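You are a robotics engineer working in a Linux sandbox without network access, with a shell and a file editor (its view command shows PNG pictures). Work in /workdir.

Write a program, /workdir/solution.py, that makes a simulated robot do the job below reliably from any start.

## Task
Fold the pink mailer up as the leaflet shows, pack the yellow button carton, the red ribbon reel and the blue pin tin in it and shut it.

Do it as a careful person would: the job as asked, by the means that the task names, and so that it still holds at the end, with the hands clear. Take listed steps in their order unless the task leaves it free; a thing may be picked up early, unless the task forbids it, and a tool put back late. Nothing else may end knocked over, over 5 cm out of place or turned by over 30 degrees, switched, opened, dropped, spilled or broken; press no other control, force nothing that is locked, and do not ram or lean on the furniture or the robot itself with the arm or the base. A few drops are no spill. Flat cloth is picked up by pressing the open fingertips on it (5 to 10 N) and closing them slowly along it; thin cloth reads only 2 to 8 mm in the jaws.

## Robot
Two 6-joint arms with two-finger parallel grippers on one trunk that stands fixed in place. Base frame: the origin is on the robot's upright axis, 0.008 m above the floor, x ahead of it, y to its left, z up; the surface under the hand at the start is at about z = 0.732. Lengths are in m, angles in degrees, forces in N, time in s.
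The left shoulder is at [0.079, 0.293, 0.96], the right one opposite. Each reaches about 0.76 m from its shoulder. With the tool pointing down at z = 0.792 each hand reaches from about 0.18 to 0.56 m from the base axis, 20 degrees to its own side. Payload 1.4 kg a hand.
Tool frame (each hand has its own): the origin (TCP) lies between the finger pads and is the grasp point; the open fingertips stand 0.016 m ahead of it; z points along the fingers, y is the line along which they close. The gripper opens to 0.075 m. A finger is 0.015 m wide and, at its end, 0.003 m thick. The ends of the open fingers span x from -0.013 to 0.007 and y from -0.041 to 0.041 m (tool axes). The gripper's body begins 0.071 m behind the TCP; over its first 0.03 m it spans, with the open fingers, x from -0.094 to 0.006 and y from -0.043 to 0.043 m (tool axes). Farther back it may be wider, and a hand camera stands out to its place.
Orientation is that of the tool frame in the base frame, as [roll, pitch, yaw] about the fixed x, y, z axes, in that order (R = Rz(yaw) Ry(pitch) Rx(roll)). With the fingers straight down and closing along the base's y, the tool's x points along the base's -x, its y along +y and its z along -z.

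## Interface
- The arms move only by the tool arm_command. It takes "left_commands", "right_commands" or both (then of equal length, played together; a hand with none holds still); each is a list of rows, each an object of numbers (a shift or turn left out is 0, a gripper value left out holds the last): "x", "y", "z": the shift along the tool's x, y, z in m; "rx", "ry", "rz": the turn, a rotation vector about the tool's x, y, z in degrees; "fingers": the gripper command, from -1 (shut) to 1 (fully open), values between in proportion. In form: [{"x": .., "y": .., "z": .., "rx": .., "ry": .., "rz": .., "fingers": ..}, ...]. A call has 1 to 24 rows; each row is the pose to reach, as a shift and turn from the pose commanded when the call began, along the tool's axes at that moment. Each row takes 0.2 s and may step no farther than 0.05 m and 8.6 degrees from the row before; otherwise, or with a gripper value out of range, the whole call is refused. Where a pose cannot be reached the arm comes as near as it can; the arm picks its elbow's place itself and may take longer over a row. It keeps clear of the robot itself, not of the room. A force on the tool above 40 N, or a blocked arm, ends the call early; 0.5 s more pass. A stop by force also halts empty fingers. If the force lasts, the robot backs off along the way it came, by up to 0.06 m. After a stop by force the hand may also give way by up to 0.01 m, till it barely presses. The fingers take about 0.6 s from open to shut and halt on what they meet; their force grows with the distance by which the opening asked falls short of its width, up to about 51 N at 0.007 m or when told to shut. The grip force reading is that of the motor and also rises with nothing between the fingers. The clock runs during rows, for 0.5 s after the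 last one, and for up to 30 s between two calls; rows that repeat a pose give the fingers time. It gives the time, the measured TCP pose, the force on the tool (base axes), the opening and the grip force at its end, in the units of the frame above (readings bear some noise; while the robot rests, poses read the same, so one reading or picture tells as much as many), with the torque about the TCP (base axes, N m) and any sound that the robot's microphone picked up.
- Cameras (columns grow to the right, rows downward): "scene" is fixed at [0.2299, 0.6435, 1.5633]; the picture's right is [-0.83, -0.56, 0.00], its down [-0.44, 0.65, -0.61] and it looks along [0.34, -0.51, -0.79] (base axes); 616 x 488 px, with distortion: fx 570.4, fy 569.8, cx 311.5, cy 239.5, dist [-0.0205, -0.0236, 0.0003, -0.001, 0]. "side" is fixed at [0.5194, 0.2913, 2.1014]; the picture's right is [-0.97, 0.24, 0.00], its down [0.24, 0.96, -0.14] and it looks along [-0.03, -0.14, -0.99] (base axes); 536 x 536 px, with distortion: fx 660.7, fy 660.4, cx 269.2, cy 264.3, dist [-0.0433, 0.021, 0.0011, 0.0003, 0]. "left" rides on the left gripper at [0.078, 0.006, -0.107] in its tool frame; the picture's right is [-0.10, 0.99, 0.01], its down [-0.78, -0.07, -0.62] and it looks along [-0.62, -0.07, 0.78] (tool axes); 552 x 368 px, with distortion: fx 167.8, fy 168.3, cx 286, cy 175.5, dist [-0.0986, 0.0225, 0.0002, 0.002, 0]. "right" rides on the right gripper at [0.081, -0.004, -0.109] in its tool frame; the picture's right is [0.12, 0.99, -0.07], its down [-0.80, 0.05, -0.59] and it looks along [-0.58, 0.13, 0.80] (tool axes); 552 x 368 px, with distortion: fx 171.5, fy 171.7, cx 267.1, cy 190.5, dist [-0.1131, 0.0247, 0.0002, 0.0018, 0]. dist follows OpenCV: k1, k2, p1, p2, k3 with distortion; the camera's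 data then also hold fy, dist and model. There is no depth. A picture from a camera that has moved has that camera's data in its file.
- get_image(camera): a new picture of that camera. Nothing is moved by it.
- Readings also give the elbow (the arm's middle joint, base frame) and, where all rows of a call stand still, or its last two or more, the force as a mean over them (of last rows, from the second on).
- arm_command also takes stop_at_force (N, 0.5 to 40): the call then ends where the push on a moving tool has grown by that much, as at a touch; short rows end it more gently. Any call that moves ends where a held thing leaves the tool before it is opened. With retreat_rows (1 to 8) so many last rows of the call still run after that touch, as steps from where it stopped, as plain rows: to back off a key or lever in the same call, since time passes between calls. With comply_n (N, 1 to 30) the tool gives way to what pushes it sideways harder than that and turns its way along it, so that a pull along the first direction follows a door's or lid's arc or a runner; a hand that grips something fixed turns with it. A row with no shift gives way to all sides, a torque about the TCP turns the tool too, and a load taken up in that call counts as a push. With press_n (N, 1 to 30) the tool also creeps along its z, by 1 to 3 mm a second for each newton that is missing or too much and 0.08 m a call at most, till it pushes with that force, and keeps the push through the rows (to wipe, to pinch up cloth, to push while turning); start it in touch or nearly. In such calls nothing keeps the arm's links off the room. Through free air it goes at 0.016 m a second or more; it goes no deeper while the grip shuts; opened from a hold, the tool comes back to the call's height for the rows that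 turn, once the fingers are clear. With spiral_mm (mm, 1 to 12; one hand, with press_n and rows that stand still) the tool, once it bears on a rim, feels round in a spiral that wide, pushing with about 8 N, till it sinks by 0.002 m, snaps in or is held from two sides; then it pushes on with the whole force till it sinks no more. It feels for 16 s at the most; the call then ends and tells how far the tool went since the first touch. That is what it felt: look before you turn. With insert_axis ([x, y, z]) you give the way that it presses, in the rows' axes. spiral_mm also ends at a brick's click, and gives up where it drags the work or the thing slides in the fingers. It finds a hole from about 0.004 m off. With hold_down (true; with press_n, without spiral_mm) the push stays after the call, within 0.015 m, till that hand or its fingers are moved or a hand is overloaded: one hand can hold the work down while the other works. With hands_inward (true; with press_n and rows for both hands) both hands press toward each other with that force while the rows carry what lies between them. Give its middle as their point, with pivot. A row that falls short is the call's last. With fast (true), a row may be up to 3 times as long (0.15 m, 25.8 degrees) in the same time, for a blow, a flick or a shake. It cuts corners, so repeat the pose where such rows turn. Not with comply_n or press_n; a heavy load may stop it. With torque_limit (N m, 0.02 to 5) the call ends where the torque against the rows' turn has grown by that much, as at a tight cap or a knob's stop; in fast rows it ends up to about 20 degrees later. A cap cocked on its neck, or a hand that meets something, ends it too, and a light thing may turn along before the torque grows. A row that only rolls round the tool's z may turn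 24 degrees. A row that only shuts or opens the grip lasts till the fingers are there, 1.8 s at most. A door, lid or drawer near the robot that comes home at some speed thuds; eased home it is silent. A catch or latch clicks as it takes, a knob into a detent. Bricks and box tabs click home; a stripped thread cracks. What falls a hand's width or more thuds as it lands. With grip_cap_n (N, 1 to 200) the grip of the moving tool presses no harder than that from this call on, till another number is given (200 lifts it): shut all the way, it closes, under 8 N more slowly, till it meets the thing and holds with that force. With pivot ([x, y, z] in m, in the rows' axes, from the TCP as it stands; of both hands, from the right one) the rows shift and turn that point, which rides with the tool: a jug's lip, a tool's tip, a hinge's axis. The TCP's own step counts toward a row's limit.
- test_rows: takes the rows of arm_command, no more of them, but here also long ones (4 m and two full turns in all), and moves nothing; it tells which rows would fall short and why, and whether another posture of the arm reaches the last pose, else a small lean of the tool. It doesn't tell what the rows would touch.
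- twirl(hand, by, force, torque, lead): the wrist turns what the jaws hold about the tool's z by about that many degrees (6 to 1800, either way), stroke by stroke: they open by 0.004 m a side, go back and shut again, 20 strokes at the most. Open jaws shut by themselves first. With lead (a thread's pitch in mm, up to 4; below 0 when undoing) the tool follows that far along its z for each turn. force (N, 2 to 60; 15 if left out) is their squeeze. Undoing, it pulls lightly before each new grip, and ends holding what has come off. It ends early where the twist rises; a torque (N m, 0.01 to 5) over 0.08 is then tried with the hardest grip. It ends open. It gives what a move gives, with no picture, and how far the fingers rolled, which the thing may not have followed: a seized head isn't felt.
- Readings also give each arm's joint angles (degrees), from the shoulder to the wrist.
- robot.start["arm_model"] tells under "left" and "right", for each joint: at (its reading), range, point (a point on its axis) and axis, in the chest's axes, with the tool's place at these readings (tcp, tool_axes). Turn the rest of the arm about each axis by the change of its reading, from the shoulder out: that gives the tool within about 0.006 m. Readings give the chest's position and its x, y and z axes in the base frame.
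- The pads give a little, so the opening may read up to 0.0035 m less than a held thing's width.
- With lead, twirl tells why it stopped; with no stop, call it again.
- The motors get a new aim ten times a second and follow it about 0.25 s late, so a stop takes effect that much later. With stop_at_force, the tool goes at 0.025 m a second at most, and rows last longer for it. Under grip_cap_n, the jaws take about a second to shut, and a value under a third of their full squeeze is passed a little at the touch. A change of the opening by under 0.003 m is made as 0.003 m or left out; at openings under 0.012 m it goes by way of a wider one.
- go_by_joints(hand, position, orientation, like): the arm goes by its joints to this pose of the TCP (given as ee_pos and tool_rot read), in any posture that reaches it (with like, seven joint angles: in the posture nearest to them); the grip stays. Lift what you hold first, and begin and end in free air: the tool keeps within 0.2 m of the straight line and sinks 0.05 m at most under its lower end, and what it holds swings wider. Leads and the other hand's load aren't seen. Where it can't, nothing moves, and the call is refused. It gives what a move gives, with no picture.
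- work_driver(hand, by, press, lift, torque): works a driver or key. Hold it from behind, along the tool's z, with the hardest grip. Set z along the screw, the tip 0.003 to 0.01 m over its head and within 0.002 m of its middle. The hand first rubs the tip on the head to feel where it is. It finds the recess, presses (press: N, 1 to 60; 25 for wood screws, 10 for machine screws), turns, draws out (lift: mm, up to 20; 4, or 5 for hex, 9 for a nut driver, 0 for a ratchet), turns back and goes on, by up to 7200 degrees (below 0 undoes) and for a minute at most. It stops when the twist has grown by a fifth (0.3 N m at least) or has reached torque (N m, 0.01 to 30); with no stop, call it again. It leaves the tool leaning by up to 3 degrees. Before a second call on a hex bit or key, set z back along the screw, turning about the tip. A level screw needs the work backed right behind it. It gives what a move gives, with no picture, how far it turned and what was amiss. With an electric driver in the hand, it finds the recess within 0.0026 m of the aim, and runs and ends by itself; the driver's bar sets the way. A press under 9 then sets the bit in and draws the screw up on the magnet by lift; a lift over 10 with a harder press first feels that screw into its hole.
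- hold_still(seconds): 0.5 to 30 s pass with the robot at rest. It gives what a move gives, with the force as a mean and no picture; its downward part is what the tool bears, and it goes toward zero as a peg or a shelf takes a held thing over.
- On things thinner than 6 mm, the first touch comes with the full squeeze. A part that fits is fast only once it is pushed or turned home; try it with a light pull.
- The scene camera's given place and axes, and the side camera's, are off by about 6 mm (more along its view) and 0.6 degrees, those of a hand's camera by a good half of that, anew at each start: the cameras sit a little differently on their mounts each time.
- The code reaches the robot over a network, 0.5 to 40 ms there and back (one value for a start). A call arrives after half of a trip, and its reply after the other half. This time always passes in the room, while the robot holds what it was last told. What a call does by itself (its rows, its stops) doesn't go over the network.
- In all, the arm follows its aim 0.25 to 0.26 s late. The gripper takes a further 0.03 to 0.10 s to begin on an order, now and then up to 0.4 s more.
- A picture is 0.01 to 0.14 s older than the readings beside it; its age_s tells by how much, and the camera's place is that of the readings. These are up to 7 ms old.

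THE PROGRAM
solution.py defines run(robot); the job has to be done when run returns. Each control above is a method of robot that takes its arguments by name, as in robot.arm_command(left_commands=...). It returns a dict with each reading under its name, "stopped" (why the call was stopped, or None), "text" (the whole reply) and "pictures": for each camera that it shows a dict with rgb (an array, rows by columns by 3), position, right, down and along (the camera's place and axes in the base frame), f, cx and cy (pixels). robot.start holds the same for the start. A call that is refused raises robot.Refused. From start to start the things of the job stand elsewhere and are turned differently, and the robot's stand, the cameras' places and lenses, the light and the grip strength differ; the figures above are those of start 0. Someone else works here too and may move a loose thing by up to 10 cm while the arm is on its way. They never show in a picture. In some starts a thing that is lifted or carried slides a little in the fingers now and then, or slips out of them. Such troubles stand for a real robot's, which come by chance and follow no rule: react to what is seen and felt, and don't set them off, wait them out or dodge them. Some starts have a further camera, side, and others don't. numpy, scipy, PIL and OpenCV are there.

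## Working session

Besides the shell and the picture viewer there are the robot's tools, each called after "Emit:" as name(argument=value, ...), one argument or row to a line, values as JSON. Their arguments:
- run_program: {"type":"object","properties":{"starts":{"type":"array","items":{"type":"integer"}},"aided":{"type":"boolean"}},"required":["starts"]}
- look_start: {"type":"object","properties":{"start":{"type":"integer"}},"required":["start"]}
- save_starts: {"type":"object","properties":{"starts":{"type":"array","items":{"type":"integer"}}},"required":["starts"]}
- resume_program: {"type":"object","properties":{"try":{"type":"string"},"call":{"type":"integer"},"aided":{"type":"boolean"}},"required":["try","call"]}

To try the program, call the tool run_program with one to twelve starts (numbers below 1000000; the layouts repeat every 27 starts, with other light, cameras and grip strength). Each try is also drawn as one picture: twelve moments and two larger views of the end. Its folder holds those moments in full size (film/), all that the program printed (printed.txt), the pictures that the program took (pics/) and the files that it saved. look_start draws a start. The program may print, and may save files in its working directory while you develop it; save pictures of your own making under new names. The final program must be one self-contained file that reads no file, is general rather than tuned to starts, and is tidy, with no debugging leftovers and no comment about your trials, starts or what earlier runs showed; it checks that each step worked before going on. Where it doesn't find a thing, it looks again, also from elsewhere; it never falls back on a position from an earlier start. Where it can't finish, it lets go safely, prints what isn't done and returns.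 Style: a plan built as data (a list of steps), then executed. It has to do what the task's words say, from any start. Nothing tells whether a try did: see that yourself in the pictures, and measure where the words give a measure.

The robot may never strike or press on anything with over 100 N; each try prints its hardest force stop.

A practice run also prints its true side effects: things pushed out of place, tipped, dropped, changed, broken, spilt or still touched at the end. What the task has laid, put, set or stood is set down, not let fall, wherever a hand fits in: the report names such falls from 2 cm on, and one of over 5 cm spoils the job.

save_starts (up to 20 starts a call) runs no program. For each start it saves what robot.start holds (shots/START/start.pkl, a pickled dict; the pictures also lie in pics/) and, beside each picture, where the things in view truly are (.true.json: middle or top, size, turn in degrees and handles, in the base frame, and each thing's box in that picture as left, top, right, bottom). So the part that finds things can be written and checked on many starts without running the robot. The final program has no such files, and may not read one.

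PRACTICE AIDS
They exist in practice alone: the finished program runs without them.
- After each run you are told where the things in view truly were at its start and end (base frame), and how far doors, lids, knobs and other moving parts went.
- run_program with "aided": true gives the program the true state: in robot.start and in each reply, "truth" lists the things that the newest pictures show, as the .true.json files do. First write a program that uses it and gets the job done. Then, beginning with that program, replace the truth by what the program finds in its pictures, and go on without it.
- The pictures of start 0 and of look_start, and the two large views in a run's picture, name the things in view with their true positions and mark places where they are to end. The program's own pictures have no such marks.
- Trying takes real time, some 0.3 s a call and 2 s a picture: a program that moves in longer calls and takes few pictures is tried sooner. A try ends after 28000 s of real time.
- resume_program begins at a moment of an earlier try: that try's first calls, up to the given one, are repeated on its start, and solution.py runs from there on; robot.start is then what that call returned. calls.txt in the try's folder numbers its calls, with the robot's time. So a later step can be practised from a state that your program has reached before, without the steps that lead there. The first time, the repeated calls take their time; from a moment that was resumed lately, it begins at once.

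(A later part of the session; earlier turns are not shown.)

Emit:
run_program(
  starts=[148,150,152,154,156,158,159,161,1002,2004,3005,4016],
  aided=false,
)

```text
start 148: the program ran to its end; ended at 1050 s after 1346 calls; force stops 0; side effects: none; picture: runs/143_start148/film.png
truly, at the start (base frame, m): pink mailer middle [0.364, 0.246, 0.732], turned -93.0 degrees; yellow button carton middle [0.498, -0.085, 0.749], turned 118.0 degrees; pink mailer inside top [0.368, 0.246, 0.734], turned -93.0 degrees; red ribbon reel middle [0.328, -0.121, 0.748], turned -120.0 degrees; blue pin tin middle [0.395, -0.131, 0.749], turned 71.0 degrees; pink mailer right front ear middle [0.268, 0.135, 0.732], turned to -0.0 degrees (shut 90.0, open 0.0); pink mailer front wall middle [0.274, 0.251, 0.732], turned to 0.0 degrees (shut 90.0, open 0.0); pink mailer right outer wall middle [0.356, 0.121, 0.732], turned to -0.0 degrees (shut 90.0, open 0.0); pink mailer right wall top middle [0.354, 0.086, 0.732], turned to 0.0 degrees (shut 90.0, open 0.0); pink mailer right inner wall middle [0.352, 0.052, 0.732], turned to 0.0 degrees (shut 90.0, open 0.0); pink mailer right back ear middle [0.446, 0.125, 0.732], turned to 0.0 degrees (shut 90.0, open 0.0); pink mailer back wall middle [0.454, 0.241, 0.732], turned to -0.0 degrees (shut 90.0, open 0.0); pink mailer left front ear middle [0.281, 0.367, 0.732], turned to -0.0 degrees (shut 90.0, open 0.0); pink mailer left outer wall middle [0.371, 0.371, 0.732], turned to -0.0 degrees (shut 90.0, open 0.0); pink mailer left wall top middle [0.373, 0.406, 0.732], turned to 0.0 degrees (shut 90.0, open 0.0); pink mailer left back ear middle [0.459, 0.357, 0.732], turned to 0.0 degrees (shut 90.0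, open 0.0)
truly, at the end (base frame, m): pink mailer right wall top middle [0.375, -0.022, 0.795], turned to 92.2 degrees (shut 90.0, open 0.0); pink mailer left wall top middle [0.376, 0.158, 0.795], turned to 92.7 degrees (shut 90.0, open 0.0); notions board middle [0.409, -0.105, 0.736], turned -78.0 degrees; pink mailer right outer wall middle [0.375, -0.026, 0.764], turned to 89.6 degrees (shut 90.0, open 0.0); pink mailer right lid wing middle [0.376, -0.015, 0.77], turned to 89.0 degrees (shut 90.0, open 0.0); pink mailer left outer wall middle [0.376, 0.161, 0.764], turned to 89.6 degrees (shut 90.0, open 0.0); pink mailer right inner wall middle [0.375, -0.019, 0.764], turned to 87.1 degrees (shut 90.0, open 0.0); pink mailer left lid wing middle [0.377, 0.149, 0.77], turned to 90.7 degrees (shut 90.0, open 0.0); pink mailer left inner wall middle [0.376, 0.154, 0.764], turned to 86.6 degrees (shut 90.0, open 0.0); pink mailer lid middle [0.376, 0.068, 0.793], turned to 91.5 degrees (shut 90.0, open 0.0); pink mailer back wall middle [0.434, 0.067, 0.764], turned to 90.8 degrees (shut 90.0, open 0.0); pink mailer tuck flap middle [0.319, 0.068, 0.763], turned to 88.1 degrees (shut 90.0, open 0.0); pink mailer front wall middle [0.316, 0.068, 0.763], turned to 89.4 degrees (shut 90.0, open 0.0); open mailing box middle [0.652, 0.594, 0.793], turned -161.0 degrees; small yellow t-shirt middle [0.388, 0.7, 0.765], its own corners (two of the hem, then the upper outer ends) [[0.357, 0.687, 0.743], [0.383, 0.682, 0.736], [0.453, 0.619, 0.736], [0.353, 0.798, 0.736]], the middle of its top edge [0.43, 0.721, 0.736], 21% lying open
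truly, parts that move: pink mailer right front ear turns from 90 (shut) to 0 (open) degrees: -0 at the start, -7 to 149 on the way, 89.5 at the end; pink mailer front wall turns from 90 (shut) to 0 (open) degrees: 0 at the start, 0 to 138.2 on the way, 89.4 at the end; pink mailer right outer wall turns from 90 (shut) to 0 (open) degrees: -0 at the start, -0.1 to 90.5 on the way, 89.6 at the end; pink mailer right wall top turns from 90 (shut) to 0 (open) degrees: 0 at the start, 0 to 98.2 on the way, 92.2 at the end; pink mailer right inner wall turns from 90 (shut) to 0 (open) degrees: 0 at the start, 0 to 109.3 on the way, 87.1 at the end; pink mailer right back ear turns from 90 (shut) to 0 (open) degrees: 0 at the start, -17.7 to 145.9 on the way, 89.5 at the end; pink mailer back wall turns from 90 (shut) to 0 (open) degrees: -0 at the start, -0 to 143.9 on the way, 90.8 at the end; pink mailer left front ear turns from 90 (shut) to 0 (open) degrees: -0 at the start, -7 to 150 on the way, 89.5 at the end
The mailer is folded, packed and shut.

start 150: the program ran to its end; ended at 1072 s after 1368 calls; force stops 0; side effects: none; picture: runs/143_start150/film.png
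truly, at the start (base frame, m): pink mailer middle [0.366, 0.208, 0.732], turned -79.0 degrees; yellow button carton middle [0.532, -0.127, 0.747], turned -68.0 degrees; pink mailer inside top [0.37, 0.209, 0.733], turned -79.0 degrees; red ribbon reel middle [0.347, -0.077, 0.747], turned -166.0 degrees; blue pin tin middle [0.413, -0.114, 0.747], turned 1.0 degrees; pink mailer front wall middle [0.278, 0.19, 0.732], turned to 0.0 degrees (shut 90.0, open 0.0); pink mailer right outer wall middle [0.391, 0.085, 0.732], turned to -0.0 degrees (shut 90.0, open 0.0); pink mailer right front ear middle [0.301, 0.076, 0.732], turned to -0.0 degrees (shut 90.0, open 0.0); pink mailer back wall middle [0.455, 0.226, 0.732], turned to -0.0 degrees (shut 90.0, open 0.0); pink mailer right wall top middle [0.397, 0.051, 0.732], turned to 0.0 degrees (shut 90.0, open 0.0); pink mailer right back ear middle [0.476, 0.111, 0.732], turned to 0.0 degrees (shut 90.0, open 0.0); pink mailer right inner wall middle [0.404, 0.017, 0.732], turned to 0.0 degrees (shut 90.0, open 0.0); pink mailer left outer wall middle [0.342, 0.33, 0.732], turned to -0.0 degrees (shut 90.0, open 0.0); pink mailer left front ear middle [0.256, 0.304, 0.732], turned to -0.0 degrees (shut 90.0, open 0.0); pink mailer left back ear middle [0.431, 0.339, 0.732], turned to 0.0 degrees (shut 90.0, open 0.0); pink mailer left wall top middle [0.335, 0.365, 0.732], turned to 0.0 degrees (shut 90.0, open 0.0)
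truly, at the end (base frame, m): pink mailer right wall top middle [0.366, -0.027, 0.795], turned to 92.7 degrees (shut 90.0, open 0.0); pink mailer left wall top middle [0.366, 0.153, 0.795], turned to 93.5 degrees (shut 90.0, open 0.0); pink mailer right outer wall middle [0.366, -0.03, 0.764], turned to 89.6 degrees (shut 90.0, open 0.0); pink mailer right lid wing middle [0.367, -0.019, 0.769], turned to 89.1 degrees (shut 90.0, open 0.0); notions board middle [0.443, -0.107, 0.734], turned -100.0 degrees; pink mailer right inner wall middle [0.366, -0.023, 0.763], turned to 86.6 degrees (shut 90.0, open 0.0); pink mailer left outer wall middle [0.366, 0.157, 0.764], turned to 89.6 degrees (shut 90.0, open 0.0); pink mailer left lid wing middle [0.367, 0.145, 0.769], turned to 89.0 degrees (shut 90.0, open 0.0); pink mailer left inner wall middle [0.366, 0.149, 0.763], turned to 85.8 degrees (shut 90.0, open 0.0); pink mailer lid middle [0.367, 0.063, 0.792], turned to 91.5 degrees (shut 90.0, open 0.0); pink mailer back wall middle [0.424, 0.063, 0.763], turned to 90.8 degrees (shut 90.0, open 0.0); pink mailer tuck flap middle [0.31, 0.063, 0.762], turned to 88.1 degrees (shut 90.0, open 0.0); pink mailer front wall middle [0.307, 0.063, 0.763], turned to 89.4 degrees (shut 90.0, open 0.0); mailer leaflet middle [0.767, 0.16, 0.863], turned -89.0 degrees; small yellow t-shirt middle [0.354, 0.654, 0.765], its own corners (two of the hem, then the upper outer ends) [[0.323, 0.641, 0.743], [0.349, 0.636, 0.736], [0.417, 0.572, 0.736], [0.322, 0.753, 0.736]], the middle of its top edge [0.397, 0.674, 0.736], 21% lying open; washing tub middle [0.354, 0.656, 0.774], turned -87.0 degrees
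truly, parts that move: pink mailer front wall turns from 90 (shut) to 0 (open) degrees: 0 at the start, 0 to 141.4 on the way, 89.4 at the end; pink mailer right outer wall turns from 90 (shut) to 0 (open) degrees: -0 at the start, -0.3 to 90.5 on the way, 89.6 at the end; pink mailer right front ear turns from 90 (shut) to 0 (open) degrees: -0 at the start, -13.7 to 148.9 on the way, 89.5 at the end; pink mailer back wall turns from 90 (shut) to 0 (open) degrees: -0 at the start, -0 to 142.9 on the way, 90.8 at the end; pink mailer right wall top turns from 90 (shut) to 0 (open) degrees: 0 at the start, 0 to 95.4 on the way, 92.7 at the end; pink mailer right back ear turns from 90 (shut) to 0 (open) degrees: 0 at the start, -14.4 to 146.3 on the way, 89.5 at the end; pink mailer right inner wall turns from 90 (shut) to 0 (open) degrees: 0 at the start, 0 to 108.4 on the way, 86.6 at the end; pink mailer left outer wall turns from 90 (shut) to 0 (open) degrees: -0 at the start, -0 to 90.5 on the way, 89.6 at the end
see that the yellow button carton still lies right: the yellow button carton had to be moved first
The mailer is folded, packed and shut.

start 152: the program ran to its end; ended at 1006 s after 1308 calls; force stops 0; side effects: none; picture: runs/143_start152/film.png
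truly, at the start (base frame, m): pink mailer middle [0.374, 0.052, 0.751], turned -64.0 degrees; yellow button carton middle [0.405, -0.229, 0.766], turned -97.0 degrees; pink mailer inside top [0.378, 0.054, 0.752], turned -64.0 degrees; red ribbon reel middle [0.561, -0.22, 0.767], turned -167.0 degrees; blue pin tin middle [0.469, -0.193, 0.766], turned 73.0 degrees; pink mailer front wall middle [0.293, 0.013, 0.751], turned to 0.0 degrees (shut 90.0, open 0.0); pink mailer left front ear middle [0.244, 0.118, 0.751], turned to -0.0 degrees (shut 90.0, open 0.0); pink mailer left outer wall middle [0.32, 0.165, 0.751], turned to -0.0 degrees (shut 90.0, open 0.0); pink mailer left wall top middle [0.305, 0.196, 0.751], turned to 0.0 degrees (shut 90.0, open 0.0); pink mailer right front ear middle [0.344, -0.091, 0.751], turned to -0.0 degrees (shut 90.0, open 0.0); pink mailer left inner wall middle [0.291, 0.227, 0.751], turned to 0.0 degrees (shut 90.0, open 0.0); pink mailer back wall middle [0.456, 0.091, 0.751], turned to -0.0 degrees (shut 90.0, open 0.0); pink mailer right outer wall middle [0.428, -0.061, 0.751], turned to -0.0 degrees (shut 90.0, open 0.0); pink mailer left back ear middle [0.405, 0.195, 0.751], turned to 0.0 degrees (shut 90.0, open 0.0); pink mailer right wall top middle [0.443, -0.092, 0.751], turned to 0.0 degrees (shut 90.0, open 0.0); pink mailer right inner wall middle [0.458, -0.123, 0.751], turned to 0.0 degrees (shut 90.0, open 0.0)
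truly, at the end (base frame, m): pink mailer right wall top middle [0.365, -0.083, 0.814], turned to 92.7 degrees (shut 90.0, open 0.0); pink mailer left wall top middle [0.374, 0.097, 0.814], turned to 91.9 degrees (shut 90.0, open 0.0); pink mailer right outer wall middle [0.365, -0.086, 0.783], turned to 89.6 degrees (shut 90.0, open 0.0); pink mailer right lid wing middle [0.366, -0.075, 0.788], turned to 89.0 degrees (shut 90.0, open 0.0); pink mailer right inner wall middle [0.365, -0.079, 0.782], turned to 86.6 degrees (shut 90.0, open 0.0); pink mailer left outer wall middle [0.374, 0.101, 0.783], turned to 89.6 degrees (shut 90.0, open 0.0); pink mailer left lid wing middle [0.375, 0.089, 0.788], turned to 89.0 degrees (shut 90.0, open 0.0); pink mailer left inner wall middle [0.374, 0.093, 0.783], turned to 87.5 degrees (shut 90.0, open 0.0); notions board middle [0.483, -0.214, 0.754], turned 101.0 degrees; pink mailer lid middle [0.37, 0.007, 0.811], turned to 91.5 degrees (shut 90.0, open 0.0); pink mailer back wall middle [0.428, 0.004, 0.782], turned to 90.8 degrees (shut 90.0, open 0.0); pink mailer tuck flap middle [0.313, 0.01, 0.781], turned to 88.1 degrees (shut 90.0, open 0.0); pink mailer front wall middle [0.31, 0.01, 0.782], turned to 89.4 degrees (shut 90.0, open 0.0); small yellow t-shirt middle [0.366, 0.585, 0.784], its own corners (two of the hem, then the upper outer ends) [[0.335, 0.572, 0.762], [0.361, 0.567, 0.755], [0.429, 0.502, 0.754], [0.334, 0.683, 0.755]], the middle of its top edge [0.409, 0.604, 0.755], 21% lying open; washing tub middle [0.365, 0.587, 0.791], turned -87.0 degrees; open mailing box middle [0.69, 0.434, 0.811], turned 22.0 degrees
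truly, parts that move: pink mailer front wall turns from 90 (shut) to 0 (open) degrees: 0 at the start, 0 to 142.2 on the way, 89.4 at the end; pink mailer left front ear turns from 90 (shut) to 0 (open) degrees: -0 at the start, -16.1 to 151.6 on the way, 89.5 at the end; pink mailer left outer wall turns from 90 (shut) to 0 (open) degrees: -0 at the start, -0 to 90.4 on the way, 89.6 at the end; pink mailer left wall top turns from 90 (shut) to 0 (open) degrees: 0 at the start, 0 to 92.8 on the way, 91.9 at the end; pink mailer right front ear turns from 90 (shut) to 0 (open) degrees: -0 at the start, -16.1 to 157.9 on the way, 89.5 at the end; pink mailer left inner wall turns from 90 (shut) to 0 (open) degrees: 0 at the start, 0 to 110.3 on the way, 87.5 at the end; pink mailer back wall turns from 90 (shut) to 0 (open) degrees: -0 at the start, -0 to 146.8 on the way, 90.8 at the end; pink mailer right outer wall turns from 90 (shut) to 0 (open) degrees: -0 at the start, -0 to 90.5 on the way, 89.6 at the end
The mailer is folded, packed and shut.

start 154: the program ran to its end; ended at 1009 s after 1330 calls; force stops 0; side effects: none; picture: runs/143_start154/film.png
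truly, at the start (base frame, m): pink mailer middle [0.378, 0.203, 0.746], turned -102.0 degrees; yellow button carton middle [0.596, -0.029, 0.763], turned 19.0 degrees; pink mailer inside top [0.382, 0.202, 0.748], turned -102.0 degrees; red ribbon reel middle [0.409, -0.075, 0.762], turned 75.0 degrees; blue pin tin middle [0.482, -0.056, 0.762], turned -34.0 degrees; pink mailer right inner wall middle [0.339, 0.013, 0.746], turned to 0.0 degrees (shut 90.0, open 0.0); pink mailer front wall middle [0.29, 0.221, 0.746], turned to 0.0 degrees (shut 90.0, open 0.0); pink mailer right front ear middle [0.267, 0.107, 0.746], turned to -0.0 degrees (shut 90.0, open 0.0); pink mailer right wall top middle [0.346, 0.046, 0.746], turned to 0.0 degrees (shut 90.0, open 0.0); pink mailer right outer wall middle [0.353, 0.08, 0.746], turned to -0.0 degrees (shut 90.0, open 0.0); notions board middle [0.507, -0.058, 0.75], turned -74.0 degrees; pink mailer right back ear middle [0.442, 0.071, 0.746], turned to 0.0 degrees (shut 90.0, open 0.0); pink mailer left front ear middle [0.315, 0.335, 0.746], turned to -0.0 degrees (shut 90.0, open 0.0); pink mailer back wall middle [0.467, 0.184, 0.746], turned to -0.0 degrees (shut 90.0, open 0.0); pink mailer left outer wall middle [0.404, 0.325, 0.746], turned to -0.0 degrees (shut 90.0, open 0.0); pink mailer left wall top middle [0.411, 0.359, 0.746], turned to 0.0 degrees (shut 90.0, open 0.0)
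truly, at the end (base frame, m): pink mailer right wall top middle [0.372, -0.012, 0.809], turned to 92.1 degrees (shut 90.0, open 0.0); pink mailer left wall top middle [0.374, 0.168, 0.809], turned to 92.2 degrees (shut 90.0, open 0.0); pink mailer right outer wall middle [0.372, -0.016, 0.778], turned to 89.6 degrees (shut 90.0, open 0.0); pink mailer right lid wing middle [0.373, -0.005, 0.784], turned to 89.0 degrees (shut 90.0, open 0.0); pink mailer right inner wall middle [0.372, -0.009, 0.778], turned to 87.2 degrees (shut 90.0, open 0.0); pink mailer left outer wall middle [0.374, 0.171, 0.778], turned to 89.6 degrees (shut 90.0, open 0.0); pink mailer left lid wing middle [0.375, 0.16, 0.784], turned to 89.0 degrees (shut 90.0, open 0.0); pink mailer left inner wall middle [0.374, 0.164, 0.778], turned to 87.2 degrees (shut 90.0, open 0.0); notions board middle [0.507, -0.058, 0.75], turned -74.0 degrees; pink mailer lid middle [0.373, 0.078, 0.807], turned to 91.5 degrees (shut 90.0, open 0.0); pink mailer back wall middle [0.431, 0.077, 0.778], turned to 90.8 degrees (shut 90.0, open 0.0); pink mailer tuck flap middle [0.317, 0.078, 0.777], turned to 88.1 degrees (shut 90.0, open 0.0); pink mailer front wall middle [0.313, 0.078, 0.778], turned to 89.4 degrees (shut 90.0, open 0.0)
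truly, parts that move: pink mailer right inner wall turns from 90 (shut) to 0 (open) degrees: 0 at the start, 0 to 110.4 on the way, 87.2 at the end; pink mailer front wall turns from 90 (shut) to 0 (open) degrees: 0 at the start, 0 to 139.7 on the way, 89.4 at the end; pink mailer right front ear turns from 90 (shut) to 0 (open) degrees: -0 at the start, -10 to 148.2 on the way, 89.5 at the end; pink mailer right wall top turns from 90 (shut) to 0 (open) degrees: 0 at the start, 0 to 93.1 on the way, 92.1 at the end; pink mailer right outer wall turns from 90 (shut) to 0 (open) degrees: -0 at the start, -0 to 90.4 on the way, 89.6 at the end; pink mailer right back ear turns from 90 (shut) to 0 (open) degrees: 0 at the start, -12.2 to 142.5 on the way, 89.5 at the end; pink mailer left front ear turns from 90 (shut) to 0 (open) degrees: -0 at the start, -10 to 147.5 on the way, 89.5 at the end; pink mailer back wall turns from 90 (shut) to 0 (open) degrees: -0 at the start, -0 to 141.9 on the way, 90.8 at the end
The mailer is folded, packed and shut.

start 156: the program ran to its end; ended at 1028 s after 1356 calls; force stops 0; side effects: none; picture: runs/143_start156/film.png
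truly, at the start (base frame, m): pink mailer middle [0.468, 0.069, 0.74], turned -80.0 degrees; yellow button carton middle [0.567, -0.22, 0.755], turned 10.0 degrees; pink mailer inside top [0.472, 0.069, 0.741], turned -80.0 degrees; red ribbon reel middle [0.472, -0.22, 0.755], turned -15.0 degrees; blue pin tin middle [0.418, -0.189, 0.756], turned -68.0 degrees; pink mailer front wall middle [0.379, 0.053, 0.74], turned to 0.0 degrees (shut 90.0, open 0.0); pink mailer left front ear middle [0.36, 0.168, 0.74], turned to -0.0 degrees (shut 90.0, open 0.0); pink mailer left outer wall middle [0.446, 0.192, 0.74], turned to -0.0 degrees (shut 90.0, open 0.0); pink mailer right front ear middle [0.4, -0.061, 0.74], turned to -0.0 degrees (shut 90.0, open 0.0); pink mailer left wall top middle [0.44, 0.226, 0.74], turned to 0.0 degrees (shut 90.0, open 0.0); pink mailer left inner wall middle [0.434, 0.26, 0.74], turned to 0.0 degrees (shut 90.0, open 0.0); pink mailer right outer wall middle [0.49, -0.054, 0.74], turned to -0.0 degrees (shut 90.0, open 0.0); pink mailer back wall middle [0.557, 0.084, 0.74], turned to -0.0 degrees (shut 90.0, open 0.0); pink mailer left back ear middle [0.536, 0.199, 0.74], turned to 0.0 degrees (shut 90.0, open 0.0); pink mailer right wall top middle [0.496, -0.089, 0.74], turned to 0.0 degrees (shut 90.0, open 0.0); pink mailer right inner wall middle [0.502, -0.123, 0.74], turned to 0.0 degrees (shut 90.0, open 0.0)
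truly, at the end (base frame, m): pink mailer right wall top middle [0.4, -0.086, 0.803], turned to 93.4 degrees (shut 90.0, open 0.0); pink mailer left wall top middle [0.415, 0.093, 0.803], turned to 92.7 degrees (shut 90.0, open 0.0); pink mailer right outer wall middle [0.399, -0.09, 0.772], turned to 89.6 degrees (shut 90.0, open 0.0); pink mailer right lid wing middle [0.401, -0.079, 0.777], turned to 89.0 degrees (shut 90.0, open 0.0); pink mailer right inner wall middle [0.4, -0.083, 0.772], turned to 85.9 degrees (shut 90.0, open 0.0); pink mailer left outer wall middle [0.415, 0.097, 0.772], turned to 89.6 degrees (shut 90.0, open 0.0); notions board middle [0.489, -0.21, 0.743], turned -91.0 degrees; pink mailer left lid wing middle [0.415, 0.085, 0.777], turned to 90.2 degrees (shut 90.0, open 0.0); pink mailer left inner wall middle [0.415, 0.09, 0.772], turned to 86.6 degrees (shut 90.0, open 0.0); pink mailer lid middle [0.408, 0.003, 0.801], turned to 91.5 degrees (shut 90.0, open 0.0); pink mailer back wall middle [0.466, -0.002, 0.772], turned to 90.8 degrees (shut 90.0, open 0.0); pink mailer tuck flap middle [0.351, 0.008, 0.77], turned to 88.1 degrees (shut 90.0, open 0.0); pink mailer front wall middle [0.348, 0.009, 0.771], turned to 89.4 degrees (shut 90.0, open 0.0); small yellow t-shirt middle [0.546, 0.58, 0.773], its own corners (two of the hem, then the upper outer ends) [[0.514, 0.569, 0.751], [0.54, 0.563, 0.744], [0.604, 0.494, 0.744], [0.52, 0.681, 0.744]], the middle of its top edge [0.59, 0.597, 0.744], 21% lying open; washing tub middle [0.545, 0.582, 0.782], turned -90.0 degrees
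truly, parts that move: pink mailer front wall turns from 90 (shut) to 0 (open) degrees: 0 at the start, 0 to 139.2 on the way, 89.4 at the end; pink mailer left front ear turns from 90 (shut) to 0 (open) degrees: -0 at the start, -9.1 to 147.8 on the way, 89.5 at the end; pink mailer left outer wall turns from 90 (shut) to 0 (open) degrees: -0 at the start, -0 to 90.4 on the way, 89.6 at the end; pink mailer right front ear turns from 90 (shut) to 0 (open) degrees: -0 at the start, -9.1 to 146.3 on the way, 89.5 at the end; pink mailer left wall top turns from 90 (shut) to 0 (open) degrees: 0 at the start, 0 to 98.1 on the way, 92.7 at the end; pink mailer left inner wall turns from 90 (shut) to 0 (open) degrees: 0 at the start, 0 to 108.7 on the way, 86.6 at the end; pink mailer right outer wall turns from 90 (shut) to 0 (open) degrees: -0 at the start, -0 to 90.4 on the way, 89.6 at the end; pink mailer back wall turns from 90 (shut) to 0 (open) degrees: -0 at the start, -0.1 to 140.1 on the way, 90.8 at the end
lift the front wall off the table: the front crease stands at 9 degrees
The mailer is folded, packed and shut.

start 158: the program ran to its end; ended at 1084 s after 1448 calls; force stops 1, the hardest at 40 N; side effects: none; picture: runs/143_start158/film.png
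truly, at the start (base frame, m): pink mailer middle [0.468, 0.202, 0.746], turned -60.0 degrees; yellow button carton middle [0.589, -0.066, 0.76], turned 69.0 degrees; pink mailer inside top [0.472, 0.204, 0.747], turned -60.0 degrees; red ribbon reel middle [0.389, -0.115, 0.762], turned 117.0 degrees; blue pin tin middle [0.493, -0.114, 0.761], turned -36.0 degrees; pink mailer front wall middle [0.39, 0.157, 0.746], turned to 0.0 degrees (shut 90.0, open 0.0); pink mailer left front ear middle [0.333, 0.258, 0.746], turned to -0.0 degrees (shut 90.0, open 0.0); pink mailer left outer wall middle [0.406, 0.31, 0.746], turned to -0.0 degrees (shut 90.0, open 0.0); pink mailer right front ear middle [0.449, 0.057, 0.746], turned to -0.0 degrees (shut 90.0, open 0.0); pink mailer left wall top middle [0.388, 0.34, 0.746], turned to 0.0 degrees (shut 90.0, open 0.0); pink mailer left inner wall middle [0.371, 0.37, 0.746], turned to 0.0 degrees (shut 90.0, open 0.0); pink mailer right outer wall middle [0.531, 0.094, 0.746], turned to -0.0 degrees (shut 90.0, open 0.0); pink mailer back wall middle [0.547, 0.248, 0.746], turned to -0.0 degrees (shut 90.0, open 0.0); pink mailer left back ear middle [0.487, 0.347, 0.746], turned to 0.0 degrees (shut 90.0, open 0.0); pink mailer right wall top middle [0.549, 0.064, 0.746], turned to 0.0 degrees (shut 90.0, open 0.0); pink mailer right back ear middle [0.604, 0.146, 0.746], turned to 0.0 degrees (shut 90.0, open 0.0)
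truly, at the end (base frame, m): pink mailer right wall top middle [0.394, -0.007, 0.809], turned to 92.7 degrees (shut 90.0, open 0.0); pink mailer left wall top middle [0.404, 0.173, 0.809], turned to 93.2 degrees (shut 90.0, open 0.0); pink mailer right outer wall middle [0.394, -0.01, 0.778], turned to 89.6 degrees (shut 90.0, open 0.0); pink mailer left outer wall middle [0.404, 0.177, 0.778], turned to 89.6 degrees (shut 90.0, open 0.0); pink mailer right lid wing middle [0.395, 0.001, 0.783], turned to 89.0 degrees (shut 90.0, open 0.0); pink mailer right inner wall middle [0.394, -0.003, 0.778], turned to 86.6 degrees (shut 90.0, open 0.0); pink mailer left lid wing middle [0.404, 0.165, 0.783], turned to 91.4 degrees (shut 90.0, open 0.0); pink mailer left inner wall middle [0.404, 0.17, 0.778], turned to 86.1 degrees (shut 90.0, open 0.0); notions board middle [0.496, -0.085, 0.749], turned -82.0 degrees; pink mailer lid middle [0.4, 0.083, 0.807], turned to 91.5 degrees (shut 90.0, open 0.0); pink mailer back wall middle [0.457, 0.08, 0.778], turned to 90.8 degrees (shut 90.0, open 0.0); pink mailer tuck flap middle [0.343, 0.087, 0.776], turned to 88.1 degrees (shut 90.0, open 0.0); pink mailer front wall middle [0.34, 0.087, 0.777], turned to 89.4 degrees (shut 90.0, open 0.0); small yellow t-shirt middle [0.522, 0.703, 0.779], its own corners (two of the hem, then the upper outer ends) [[0.49, 0.692, 0.757], [0.516, 0.685, 0.75], [0.58, 0.617, 0.75], [0.495, 0.803, 0.75]], the middle of its top edge [0.566, 0.72, 0.75], 21% lying open
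truly, parts that move: pink mailer front wall turns from 90 (shut) to 0 (open) degrees: 0 at the start, 0 to 141.5 on the way, 89.4 at the end; pink mailer left front ear turns from 90 (shut) to 0 (open) degrees: -0 at the start, -13.9 to 149.4 on the way, 89.5 at the end; pink mailer left outer wall turns from 90 (shut) to 0 (open) degrees: -0 at the start, -0 to 90.4 on the way, 89.6 at the end; pink mailer right front ear turns from 90 (shut) to 0 (open) degrees: -0 at the start, -13.9 to 147.1 on the way, 89.5 at the end; pink mailer left wall top turns from 90 (shut) to 0 (open) degrees: 0 at the start, 0 to 98.2 on the way, 93.2 at the end; pink mailer left inner wall turns from 90 (shut) to 0 (open) degrees: 0 at the start, 0 to 109.5 on the way, 86.1 at the end; pink mailer right outer wall turns from 90 (shut) to 0 (open) degrees: -0 at the start, -0 to 90.4 on the way, 89.6 at the end; pink mailer back wall turns from 90 (shut) to 0 (open) degrees: -0 at the start, -0.1 to 144.6 on the way, 90.8 at the end
slide the blank within reach: the blank did not slide all the way
lift the back wall off the table: stopped in row 5 (right hand): the force on the tool passed its limit at 40 N (the readings are from after the stop); the commanded pose is now the measured one
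fold the right lid wing in: the right wing crease stands at 1 degrees
The mailer is folded, packed and shut.

start 159: the program ran to its end; ended at 1031 s after 1302 calls; force stops 0; side effects: none; picture: runs/143_start159/film.png
truly, at the start (base frame, m): pink mailer middle [0.472, 0.167, 0.739], turned -91.0 degrees; yellow button carton middle [0.399, -0.132, 0.754], turned -5.0 degrees; pink mailer inside top [0.476, 0.167, 0.74], turned -91.0 degrees; red ribbon reel middle [0.473, -0.147, 0.755], turned -149.0 degrees; blue pin tin middle [0.557, -0.185, 0.755], turned 105.0 degrees; pink mailer front wall middle [0.382, 0.169, 0.739], turned to 0.0 degrees (shut 90.0, open 0.0); pink mailer right front ear middle [0.38, 0.053, 0.739], turned to -0.0 degrees (shut 90.0, open 0.0); pink mailer right outer wall middle [0.469, 0.042, 0.739], turned to -0.0 degrees (shut 90.0, open 0.0); pink mailer left front ear middle [0.385, 0.285, 0.739], turned to -0.0 degrees (shut 90.0, open 0.0); pink mailer right wall top middle [0.468, 0.007, 0.739], turned to 0.0 degrees (shut 90.0, open 0.0); pink mailer right inner wall middle [0.468, -0.027, 0.739], turned to 0.0 degrees (shut 90.0, open 0.0); pink mailer left outer wall middle [0.475, 0.292, 0.739], turned to -0.0 degrees (shut 90.0, open 0.0); pink mailer back wall middle [0.563, 0.165, 0.739], turned to -0.0 degrees (shut 90.0, open 0.0); pink mailer right back ear middle [0.558, 0.049, 0.739], turned to 0.0 degrees (shut 90.0, open 0.0); pink mailer left wall top middle [0.476, 0.327, 0.739], turned to 0.0 degrees (shut 90.0, open 0.0); pink mailer left inner wall middle [0.476, 0.361, 0.739], turned to 0.0 degrees (shut 90.0, open 0.0)
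truly, at the end (base frame, m): pink mailer right wall top middle [0.385, -0.07, 0.802], turned to 91.8 degrees (shut 90.0, open 0.0); pink mailer left wall top middle [0.388, 0.11, 0.801], turned to 92.8 degrees (shut 90.0, open 0.0); pink mailer right outer wall middle [0.385, -0.074, 0.77], turned to 89.6 degrees (shut 90.0, open 0.0); pink mailer right lid wing middle [0.386, -0.063, 0.776], turned to 89.0 degrees (shut 90.0, open 0.0); pink mailer right inner wall middle [0.385, -0.067, 0.77], turned to 87.6 degrees (shut 90.0, open 0.0); pink mailer left outer wall middle [0.388, 0.113, 0.77], turned to 89.6 degrees (shut 90.0, open 0.0); pink mailer left lid wing middle [0.389, 0.102, 0.776], turned to 89.0 degrees (shut 90.0, open 0.0); pink mailer left inner wall middle [0.388, 0.106, 0.77], turned to 86.6 degrees (shut 90.0, open 0.0); notions board middle [0.474, -0.158, 0.742], turned 83.0 degrees; pink mailer lid middle [0.387, 0.02, 0.799], turned to 91.5 degrees (shut 90.0, open 0.0); pink mailer back wall middle [0.445, 0.019, 0.77], turned to 90.8 degrees (shut 90.0, open 0.0); pink mailer tuck flap middle [0.33, 0.021, 0.769], turned to 88.1 degrees (shut 90.0, open 0.0); pink mailer front wall middle [0.327, 0.021, 0.77], turned to 89.4 degrees (shut 90.0, open 0.0)
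truly, parts that move: pink mailer front wall turns from 90 (shut) to 0 (open) degrees: 0 at the start, 0 to 136.3 on the way, 89.4 at the end; pink mailer right front ear turns from 90 (shut) to 0 (open) degrees: -0 at the start, -3.5 to 150.5 on the way, 89.5 at the end; pink mailer right outer wall turns from 90 (shut) to 0 (open) degrees: -0 at the start, -0 to 90.5 on the way, 89.6 at the end; pink mailer left front ear turns from 90 (shut) to 0 (open) degrees: -0 at the start, -3.5 to 148.3 on the way, 89.5 at the end; pink mailer right wall top turns from 90 (shut) to 0 (open) degrees: 0 at the start, 0 to 97.8 on the way, 91.8 at the end; pink mailer right inner wall turns from 90 (shut) to 0 (open) degrees: 0 at the start, 0 to 107.1 on the way, 87.6 at the end; pink mailer left outer wall turns from 90 (shut) to 0 (open) degrees: -0 at the start, -0 to 90.5 on the way, 89.6 at the end; pink mailer back wall turns from 90 (shut) to 0 (open) degrees: -0 at the start, -0 to 143.1 on the way, 90.8 at the end
The mailer is folded, packed and shut.

start 161: the program ran to its end; ended at 1065 s after 1356 calls; force stops 0; side effects: none; picture: runs/143_start161/film.png
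truly, at the start (base frame, m): pink mailer middle [0.465, 0.047, 0.743], turned -103.0 degrees; yellow button carton middle [0.434, -0.251, 0.759], turned -24.0 degrees; pink mailer inside top [0.469, 0.046, 0.745], turned -103.0 degrees; red ribbon reel middle [0.598, -0.246, 0.759], turned -14.0 degrees; blue pin tin middle [0.517, -0.233, 0.758], turned 25.0 degrees; pink mailer front wall middle [0.377, 0.067, 0.743], turned to 0.0 degrees (shut 90.0, open 0.0); pink mailer right inner wall middle [0.422, -0.143, 0.743], turned to 0.0 degrees (shut 90.0, open 0.0); pink mailer right front ear middle [0.352, -0.047, 0.743], turned to -0.0 degrees (shut 90.0, open 0.0); notions board middle [0.507, -0.25, 0.746], turned 84.0 degrees; pink mailer right wall top middle [0.429, -0.109, 0.743], turned to 0.0 degrees (shut 90.0, open 0.0); pink mailer right outer wall middle [0.437, -0.075, 0.743], turned to -0.0 degrees (shut 90.0, open 0.0); pink mailer left front ear middle [0.404, 0.18, 0.743], turned to -0.0 degrees (shut 90.0, open 0.0); pink mailer right back ear middle [0.526, -0.086, 0.743], turned to 0.0 degrees (shut 90.0, open 0.0); pink mailer left outer wall middle [0.493, 0.168, 0.743], turned to -0.0 degrees (shut 90.0, open 0.0); pink mailer left wall top middle [0.5, 0.202, 0.743], turned to 0.0 degrees (shut 90.0, open 0.0); pink mailer back wall middle [0.553, 0.026, 0.743], turned to -0.0 degrees (shut 90.0, open 0.0)
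truly, at the end (base frame, m): pink mailer right wall top middle [0.373, -0.074, 0.806], turned to 87.9 degrees (shut 90.0, open 0.0); pink mailer left wall top middle [0.38, 0.106, 0.806], turned to 93.0 degrees (shut 90.0, open 0.0); pink mailer right outer wall middle [0.373, -0.078, 0.775], turned to 89.6 degrees (shut 90.0, open 0.0); pink mailer left outer wall middle [0.38, 0.109, 0.775], turned to 89.6 degrees (shut 90.0, open 0.0); pink mailer right lid wing middle [0.375, -0.067, 0.78], turned to 89.1 degrees (shut 90.0, open 0.0); pink mailer left lid wing middle [0.38, 0.098, 0.78], turned to 89.0 degrees (shut 90.0, open 0.0); pink mailer right inner wall middle [0.374, -0.071, 0.775], turned to 91.5 degrees (shut 90.0, open 0.0); pink mailer left inner wall middle [0.379, 0.102, 0.775], turned to 86.3 degrees (shut 90.0, open 0.0); notions board middle [0.507, -0.25, 0.746], turned 84.0 degrees; pink mailer lid middle [0.377, 0.016, 0.804], turned to 91.5 degrees (shut 90.0, open 0.0); pink mailer back wall middle [0.435, 0.014, 0.775], turned to 90.8 degrees (shut 90.0, open 0.0); pink mailer tuck flap middle [0.32, 0.018, 0.773], turned to 88.1 degrees (shut 90.0, open 0.0); pink mailer front wall middle [0.317, 0.018, 0.774], turned to 89.4 degrees (shut 90.0, open 0.0); small yellow t-shirt middle [0.508, 0.578, 0.776], its own corners (two of the hem, then the upper outer ends) [[0.476, 0.568, 0.754], [0.502, 0.56, 0.747], [0.564, 0.49, 0.747], [0.485, 0.679, 0.747]], the middle of its top edge [0.553, 0.593, 0.747], 21% lying open; washing tub middle [0.508, 0.579, 0.786], turned -92.0 degrees
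truly, parts that move: pink mailer front wall turns from 90 (shut) to 0 (open) degrees: 0 at the start, 0 to 139.2 on the way, 89.4 at the end; pink mailer right inner wall turns from 90 (shut) to 0 (open) degrees: 0 at the start, 0 to 110 on the way, 91.5 at the end; pink mailer right front ear turns from 90 (shut) to 0 (open) degrees: -0 at the start, -9 to 154.6 on the way, 89.5 at the end; pink mailer right wall top turns from 90 (shut) to 0 (open) degrees: 0 at the start, 0 to 88.7 on the way, 87.9 at the end; pink mailer right outer wall turns from 90 (shut) to 0 (open) degrees: -0 at the start, -0 to 90.4 on the way, 89.6 at the end; pink mailer left front ear turns from 90 (shut) to 0 (open) degrees: -0 at the start, -9 to 148.3 on the way, 89.5 at the end; pink mailer right back ear turns from 90 (shut) to 0 (open) degrees: 0 at the start, -12.6 to 149.3 on the way, 89.5 at the end; pink mailer left outer wall turns from 90 (shut) to 0 (open) degrees: -0 at the start, -0 to 90.4 on the way, 89.6 at the end
slide the blank within reach: the blank did not slide all the way
fold the right lid wing in: the right wing crease stands at 59 degrees
fold the right lid wing in: the right wing crease stands at 81 degrees
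The mailer is folded, packed and shut.

start 1002: the program ran to its end; ended at 1000 s after 1320 calls; force stops 0; side effects: none; picture: runs/143_start1002/film.png
truly, at the start (base frame, m): pink mailer middle [0.313, 0.127, 0.736], turned -67.0 degrees; yellow button carton middle [0.428, -0.195, 0.751], turned 120.0 degrees; pink mailer inside top [0.316, 0.129, 0.737], turned -67.0 degrees; red ribbon reel middle [0.293, -0.126, 0.751], turned -140.0 degrees; blue pin tin middle [0.347, -0.159, 0.751], turned 20.0 degrees; pink mailer front wall middle [0.229, 0.092, 0.736], turned to 0.0 degrees (shut 90.0, open 0.0); notions board middle [0.359, -0.154, 0.739], turned -115.0 degrees; pink mailer back wall middle [0.396, 0.162, 0.736], turned to -0.0 degrees (shut 90.0, open 0.0); pink mailer left outer wall middle [0.265, 0.243, 0.736], turned to -0.0 degrees (shut 90.0, open 0.0); pink mailer left front ear middle [0.186, 0.2, 0.736], turned to -0.0 degrees (shut 90.0, open 0.0); pink mailer right outer wall middle [0.361, 0.012, 0.736], turned to -0.0 degrees (shut 90.0, open 0.0); pink mailer left back ear middle [0.35, 0.269, 0.736], turned to 0.0 degrees (shut 90.0, open 0.0); pink mailer right inner wall middle [0.387, -0.052, 0.736], turned to 0.0 degrees (shut 90.0, open 0.0); pink mailer left wall top middle [0.251, 0.275, 0.736], turned to 0.0 degrees (shut 90.0, open 0.0); pink mailer right front ear middle [0.275, -0.014, 0.736], turned to -0.0 degrees (shut 90.0, open 0.0); pink mailer right back ear middle [0.44, 0.054, 0.736], turned to 0.0 degrees (shut 90.0, open 0.0)
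truly, at the end (base frame, m): pink mailer right wall top middle [0.387, -0.083, 0.799], turned to 93.1 degrees (shut 90.0, open 0.0); pink mailer left wall top middle [0.396, 0.098, 0.799], turned to 92.5 degrees (shut 90.0, open 0.0); notions board middle [0.359, -0.154, 0.739], turned -115.0 degrees; pink mailer right outer wall middle [0.387, -0.086, 0.768], turned to 89.6 degrees (shut 90.0, open 0.0); pink mailer right lid wing middle [0.388, -0.075, 0.773], turned to 89.0 degrees (shut 90.0, open 0.0); pink mailer right inner wall middle [0.387, -0.079, 0.768], turned to 86.3 degrees (shut 90.0, open 0.0); pink mailer left outer wall middle [0.396, 0.101, 0.768], turned to 89.6 degrees (shut 90.0, open 0.0); pink mailer left lid wing middle [0.397, 0.09, 0.773], turned to 89.0 degrees (shut 90.0, open 0.0); pink mailer left inner wall middle [0.396, 0.094, 0.768], turned to 86.8 degrees (shut 90.0, open 0.0); pink mailer lid middle [0.392, 0.007, 0.797], turned to 91.5 degrees (shut 90.0, open 0.0); pink mailer back wall middle [0.45, 0.005, 0.768], turned to 90.8 degrees (shut 90.0, open 0.0); pink mailer tuck flap middle [0.335, 0.01, 0.766], turned to 88.1 degrees (shut 90.0, open 0.0); pink mailer front wall middle [0.332, 0.01, 0.767], turned to 89.4 degrees (shut 90.0, open 0.0); open mailing box middle [0.635, 0.449, 0.796], turned -7.0 degrees; mailer leaflet middle [0.78, 0.072, 0.867], turned -94.0 degrees; small yellow t-shirt middle [0.428, 0.636, 0.769], its own corners (two of the hem, then the upper outer ends) [[0.396, 0.627, 0.747], [0.421, 0.618, 0.74], [0.481, 0.546, 0.74], [0.408, 0.737, 0.74]], the middle of its top edge [0.473, 0.65, 0.74], 21% lying open
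truly, parts that move: pink mailer front wall turns from 90 (shut) to 0 (open) degrees: 0 at the start, 0 to 142.3 on the way, 89.4 at the end; pink mailer back wall turns from 90 (shut) to 0 (open) degrees: -0 at the start, -0 to 143.8 on the way, 90.8 at the end; pink mailer left outer wall turns from 90 (shut) to 0 (open) degrees: -0 at the start, -0 to 90.4 on the way, 89.6 at the end; pink mailer left front ear turns from 90 (shut) to 0 (open) degrees: -0 at the start, -16.3 to 149.8 on the way, 89.5 at the end; pink mailer right outer wall turns from 90 (shut) to 0 (open) degrees: -0 at the start, -0 to 90.4 on the way, 89.6 at the end; pink mailer left back ear turns from 90 (shut) to 0 (open) degrees: 0 at the start, -17.4 to 143.5 on the way, 89.5 at the end; pink mailer right inner wall turns from 90 (shut) to 0 (open) degrees: 0 at the start, 0 to 104.2 on the way, 86.3 at the end; pink mailer left wall top turns from 90 (shut) to 0 (open) degrees: 0 at the start, 0 to 93.6 on the way, 92.5 at the end
The mailer is folded, packed and shut.

start 2004: the program ran to its end; ended at 1041 s after 1354 calls; force stops 0; side effects: none; picture: runs/143_start2004/film.png
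truly, at the start (base frame, m): pink mailer middle [0.451, 0.136, 0.732], turned -73.0 degrees; yellow button carton middle [0.698, -0.179, 0.748], turned 75.0 degrees; pink mailer inside top [0.455, 0.137, 0.734], turned -73.0 degrees; red ribbon reel middle [0.535, -0.164, 0.748], turned 7.0 degrees; blue pin tin middle [0.607, -0.198, 0.747], turned -150.0 degrees; pink mailer left front ear middle [0.331, 0.22, 0.732], turned to -0.0 degrees (shut 90.0, open 0.0); pink mailer front wall middle [0.365, 0.108, 0.732], turned to -0.0 degrees (shut 90.0, open 0.0); pink mailer right front ear middle [0.401, -0.002, 0.732], turned to -0.0 degrees (shut 90.0, open 0.0); pink mailer left outer wall middle [0.413, 0.255, 0.732], turned to -0.0 degrees (shut 90.0, open 0.0); pink mailer right inner wall middle [0.509, -0.05, 0.732], turned to 0.0 degrees (shut 90.0, open 0.0); pink mailer left wall top middle [0.403, 0.288, 0.732], turned to 0.0 degrees (shut 90.0, open 0.0); pink mailer right wall top middle [0.499, -0.017, 0.732], turned to 0.0 degrees (shut 90.0, open 0.0); pink mailer left inner wall middle [0.392, 0.321, 0.732], turned to 0.0 degrees (shut 90.0, open 0.0); pink mailer right outer wall middle [0.488, 0.016, 0.732], turned to -0.0 degrees (shut 90.0, open 0.0); notions board middle [0.61, -0.182, 0.735], turned -84.0 degrees; pink mailer left back ear middle [0.501, 0.273, 0.732], turned to 0.0 degrees (shut 90.0, open 0.0)
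truly, at the end (base frame, m): pink mailer right wall top middle [0.415, -0.022, 0.795], turned to 92.8 degrees (shut 90.0, open 0.0); pink mailer left wall top middle [0.416, 0.159, 0.795], turned to 93.1 degrees (shut 90.0, open 0.0); pink mailer right outer wall middle [0.415, -0.025, 0.764], turned to 89.6 degrees (shut 90.0, open 0.0); pink mailer right lid wing middle [0.416, -0.014, 0.77], turned to 89.0 degrees (shut 90.0, open 0.0); pink mailer left outer wall middle [0.416, 0.162, 0.764], turned to 89.6 degrees (shut 90.0, open 0.0); pink mailer right inner wall middle [0.415, -0.018, 0.764], turned to 86.6 degrees (shut 90.0, open 0.0); pink mailer left lid wing middle [0.417, 0.15, 0.77], turned to 90.4 degrees (shut 90.0, open 0.0); pink mailer left inner wall middle [0.416, 0.155, 0.764], turned to 86.2 degrees (shut 90.0, open 0.0); pink mailer lid middle [0.416, 0.069, 0.793], turned to 91.5 degrees (shut 90.0, open 0.0); pink mailer back wall middle [0.474, 0.068, 0.764], turned to 90.8 degrees (shut 90.0, open 0.0); notions board middle [0.609, -0.179, 0.735], turned -83.0 degrees; pink mailer tuck flap middle [0.359, 0.069, 0.763], turned to 88.1 degrees (shut 90.0, open 0.0); pink mailer front wall middle [0.356, 0.069, 0.764], turned to 89.4 degrees (shut 90.0, open 0.0); small yellow t-shirt middle [0.504, 0.625, 0.765], its own corners (two of the hem, then the upper outer ends) [[0.473, 0.611, 0.743], [0.499, 0.606, 0.736], [0.568, 0.543, 0.736], [0.469, 0.722, 0.736]], the middle of its top edge [0.546, 0.645, 0.736], 21% lying open; washing tub middle [0.503, 0.626, 0.772], turned -86.0 degrees; open mailing box middle [0.798, 0.521, 0.793], turned 146.0 degrees
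truly, parts that move: pink mailer left front ear turns from 90 (shut) to 0 (open) degrees: -0 at the start, -10.9 to 150.4 on the way, 89.5 at the end; pink mailer front wall turns from 90 (shut) to 0 (open) degrees: -0 at the start, -0 to 140.1 on the way, 89.4 at the end; pink mailer right front ear turns from 90 (shut) to 0 (open) degrees: -0 at the start, -10.9 to 148.9 on the way, 89.5 at the end; pink mailer left outer wall turns from 90 (shut) to 0 (open) degrees: -0 at the start, -0 to 90.4 on the way, 89.6 at the end; pink mailer right inner wall turns from 90 (shut) to 0 (open) degrees: 0 at the start, 0 to 105.3 on the way, 86.6 at the end; pink mailer left wall top turns from 90 (shut) to 0 (open) degrees: 0 at the start, 0 to 98.1 on the way, 93.1 at the end; pink mailer right wall top turns from 90 (shut) to 0 (open) degrees: 0 at the start, 0 to 98.5 on the way, 92.8 at the end; pink mailer left inner wall turns from 90 (shut) to 0 (open) degrees: 0 at the start, 0 to 106.8 on the way, 86.2 at the end
pack the yellow button carton: the yellow button carton had to be moved first
The mailer is folded, packed and shut.

start 3005: the program ran to its end; ended at 1043 s after 1378 calls; force stops 0; side effects: none; picture: runs/143_start3005/film.png
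truly, at the start (base frame, m): pink mailer middle [0.358, 0.214, 0.735], turned -111.0 degrees; yellow button carton middle [0.476, -0.058, 0.749], turned 56.0 degrees; pink mailer inside top [0.362, 0.213, 0.736], turned -111.0 degrees; red ribbon reel middle [0.314, -0.066, 0.75], turned 148.0 degrees; blue pin tin middle [0.384, -0.084, 0.749], turned 109.0 degrees; notions board middle [0.389, -0.067, 0.737], turned -87.0 degrees; pink mailer front wall middle [0.274, 0.247, 0.735], turned to 0.0 degrees (shut 90.0, open 0.0); pink mailer left outer wall middle [0.403, 0.33, 0.735], turned to -0.0 degrees (shut 90.0, open 0.0); pink mailer back wall middle [0.443, 0.181, 0.735], turned to -0.0 degrees (shut 90.0, open 0.0); pink mailer left front ear middle [0.317, 0.355, 0.735], turned to -0.0 degrees (shut 90.0, open 0.0); pink mailer right inner wall middle [0.288, 0.033, 0.735], turned to 0.0 degrees (shut 90.0, open 0.0); pink mailer left back ear middle [0.483, 0.29, 0.735], turned to 0.0 degrees (shut 90.0, open 0.0); pink mailer left wall top middle [0.416, 0.363, 0.735], turned to 0.0 degrees (shut 90.0, open 0.0); pink mailer right outer wall middle [0.313, 0.098, 0.735], turned to -0.0 degrees (shut 90.0, open 0.0); pink mailer right wall top middle [0.3, 0.065, 0.735], turned to 0.0 degrees (shut 90.0, open 0.0); pink mailer right front ear middle [0.233, 0.138, 0.735], turned to -0.0 degrees (shut 90.0, open 0.0)
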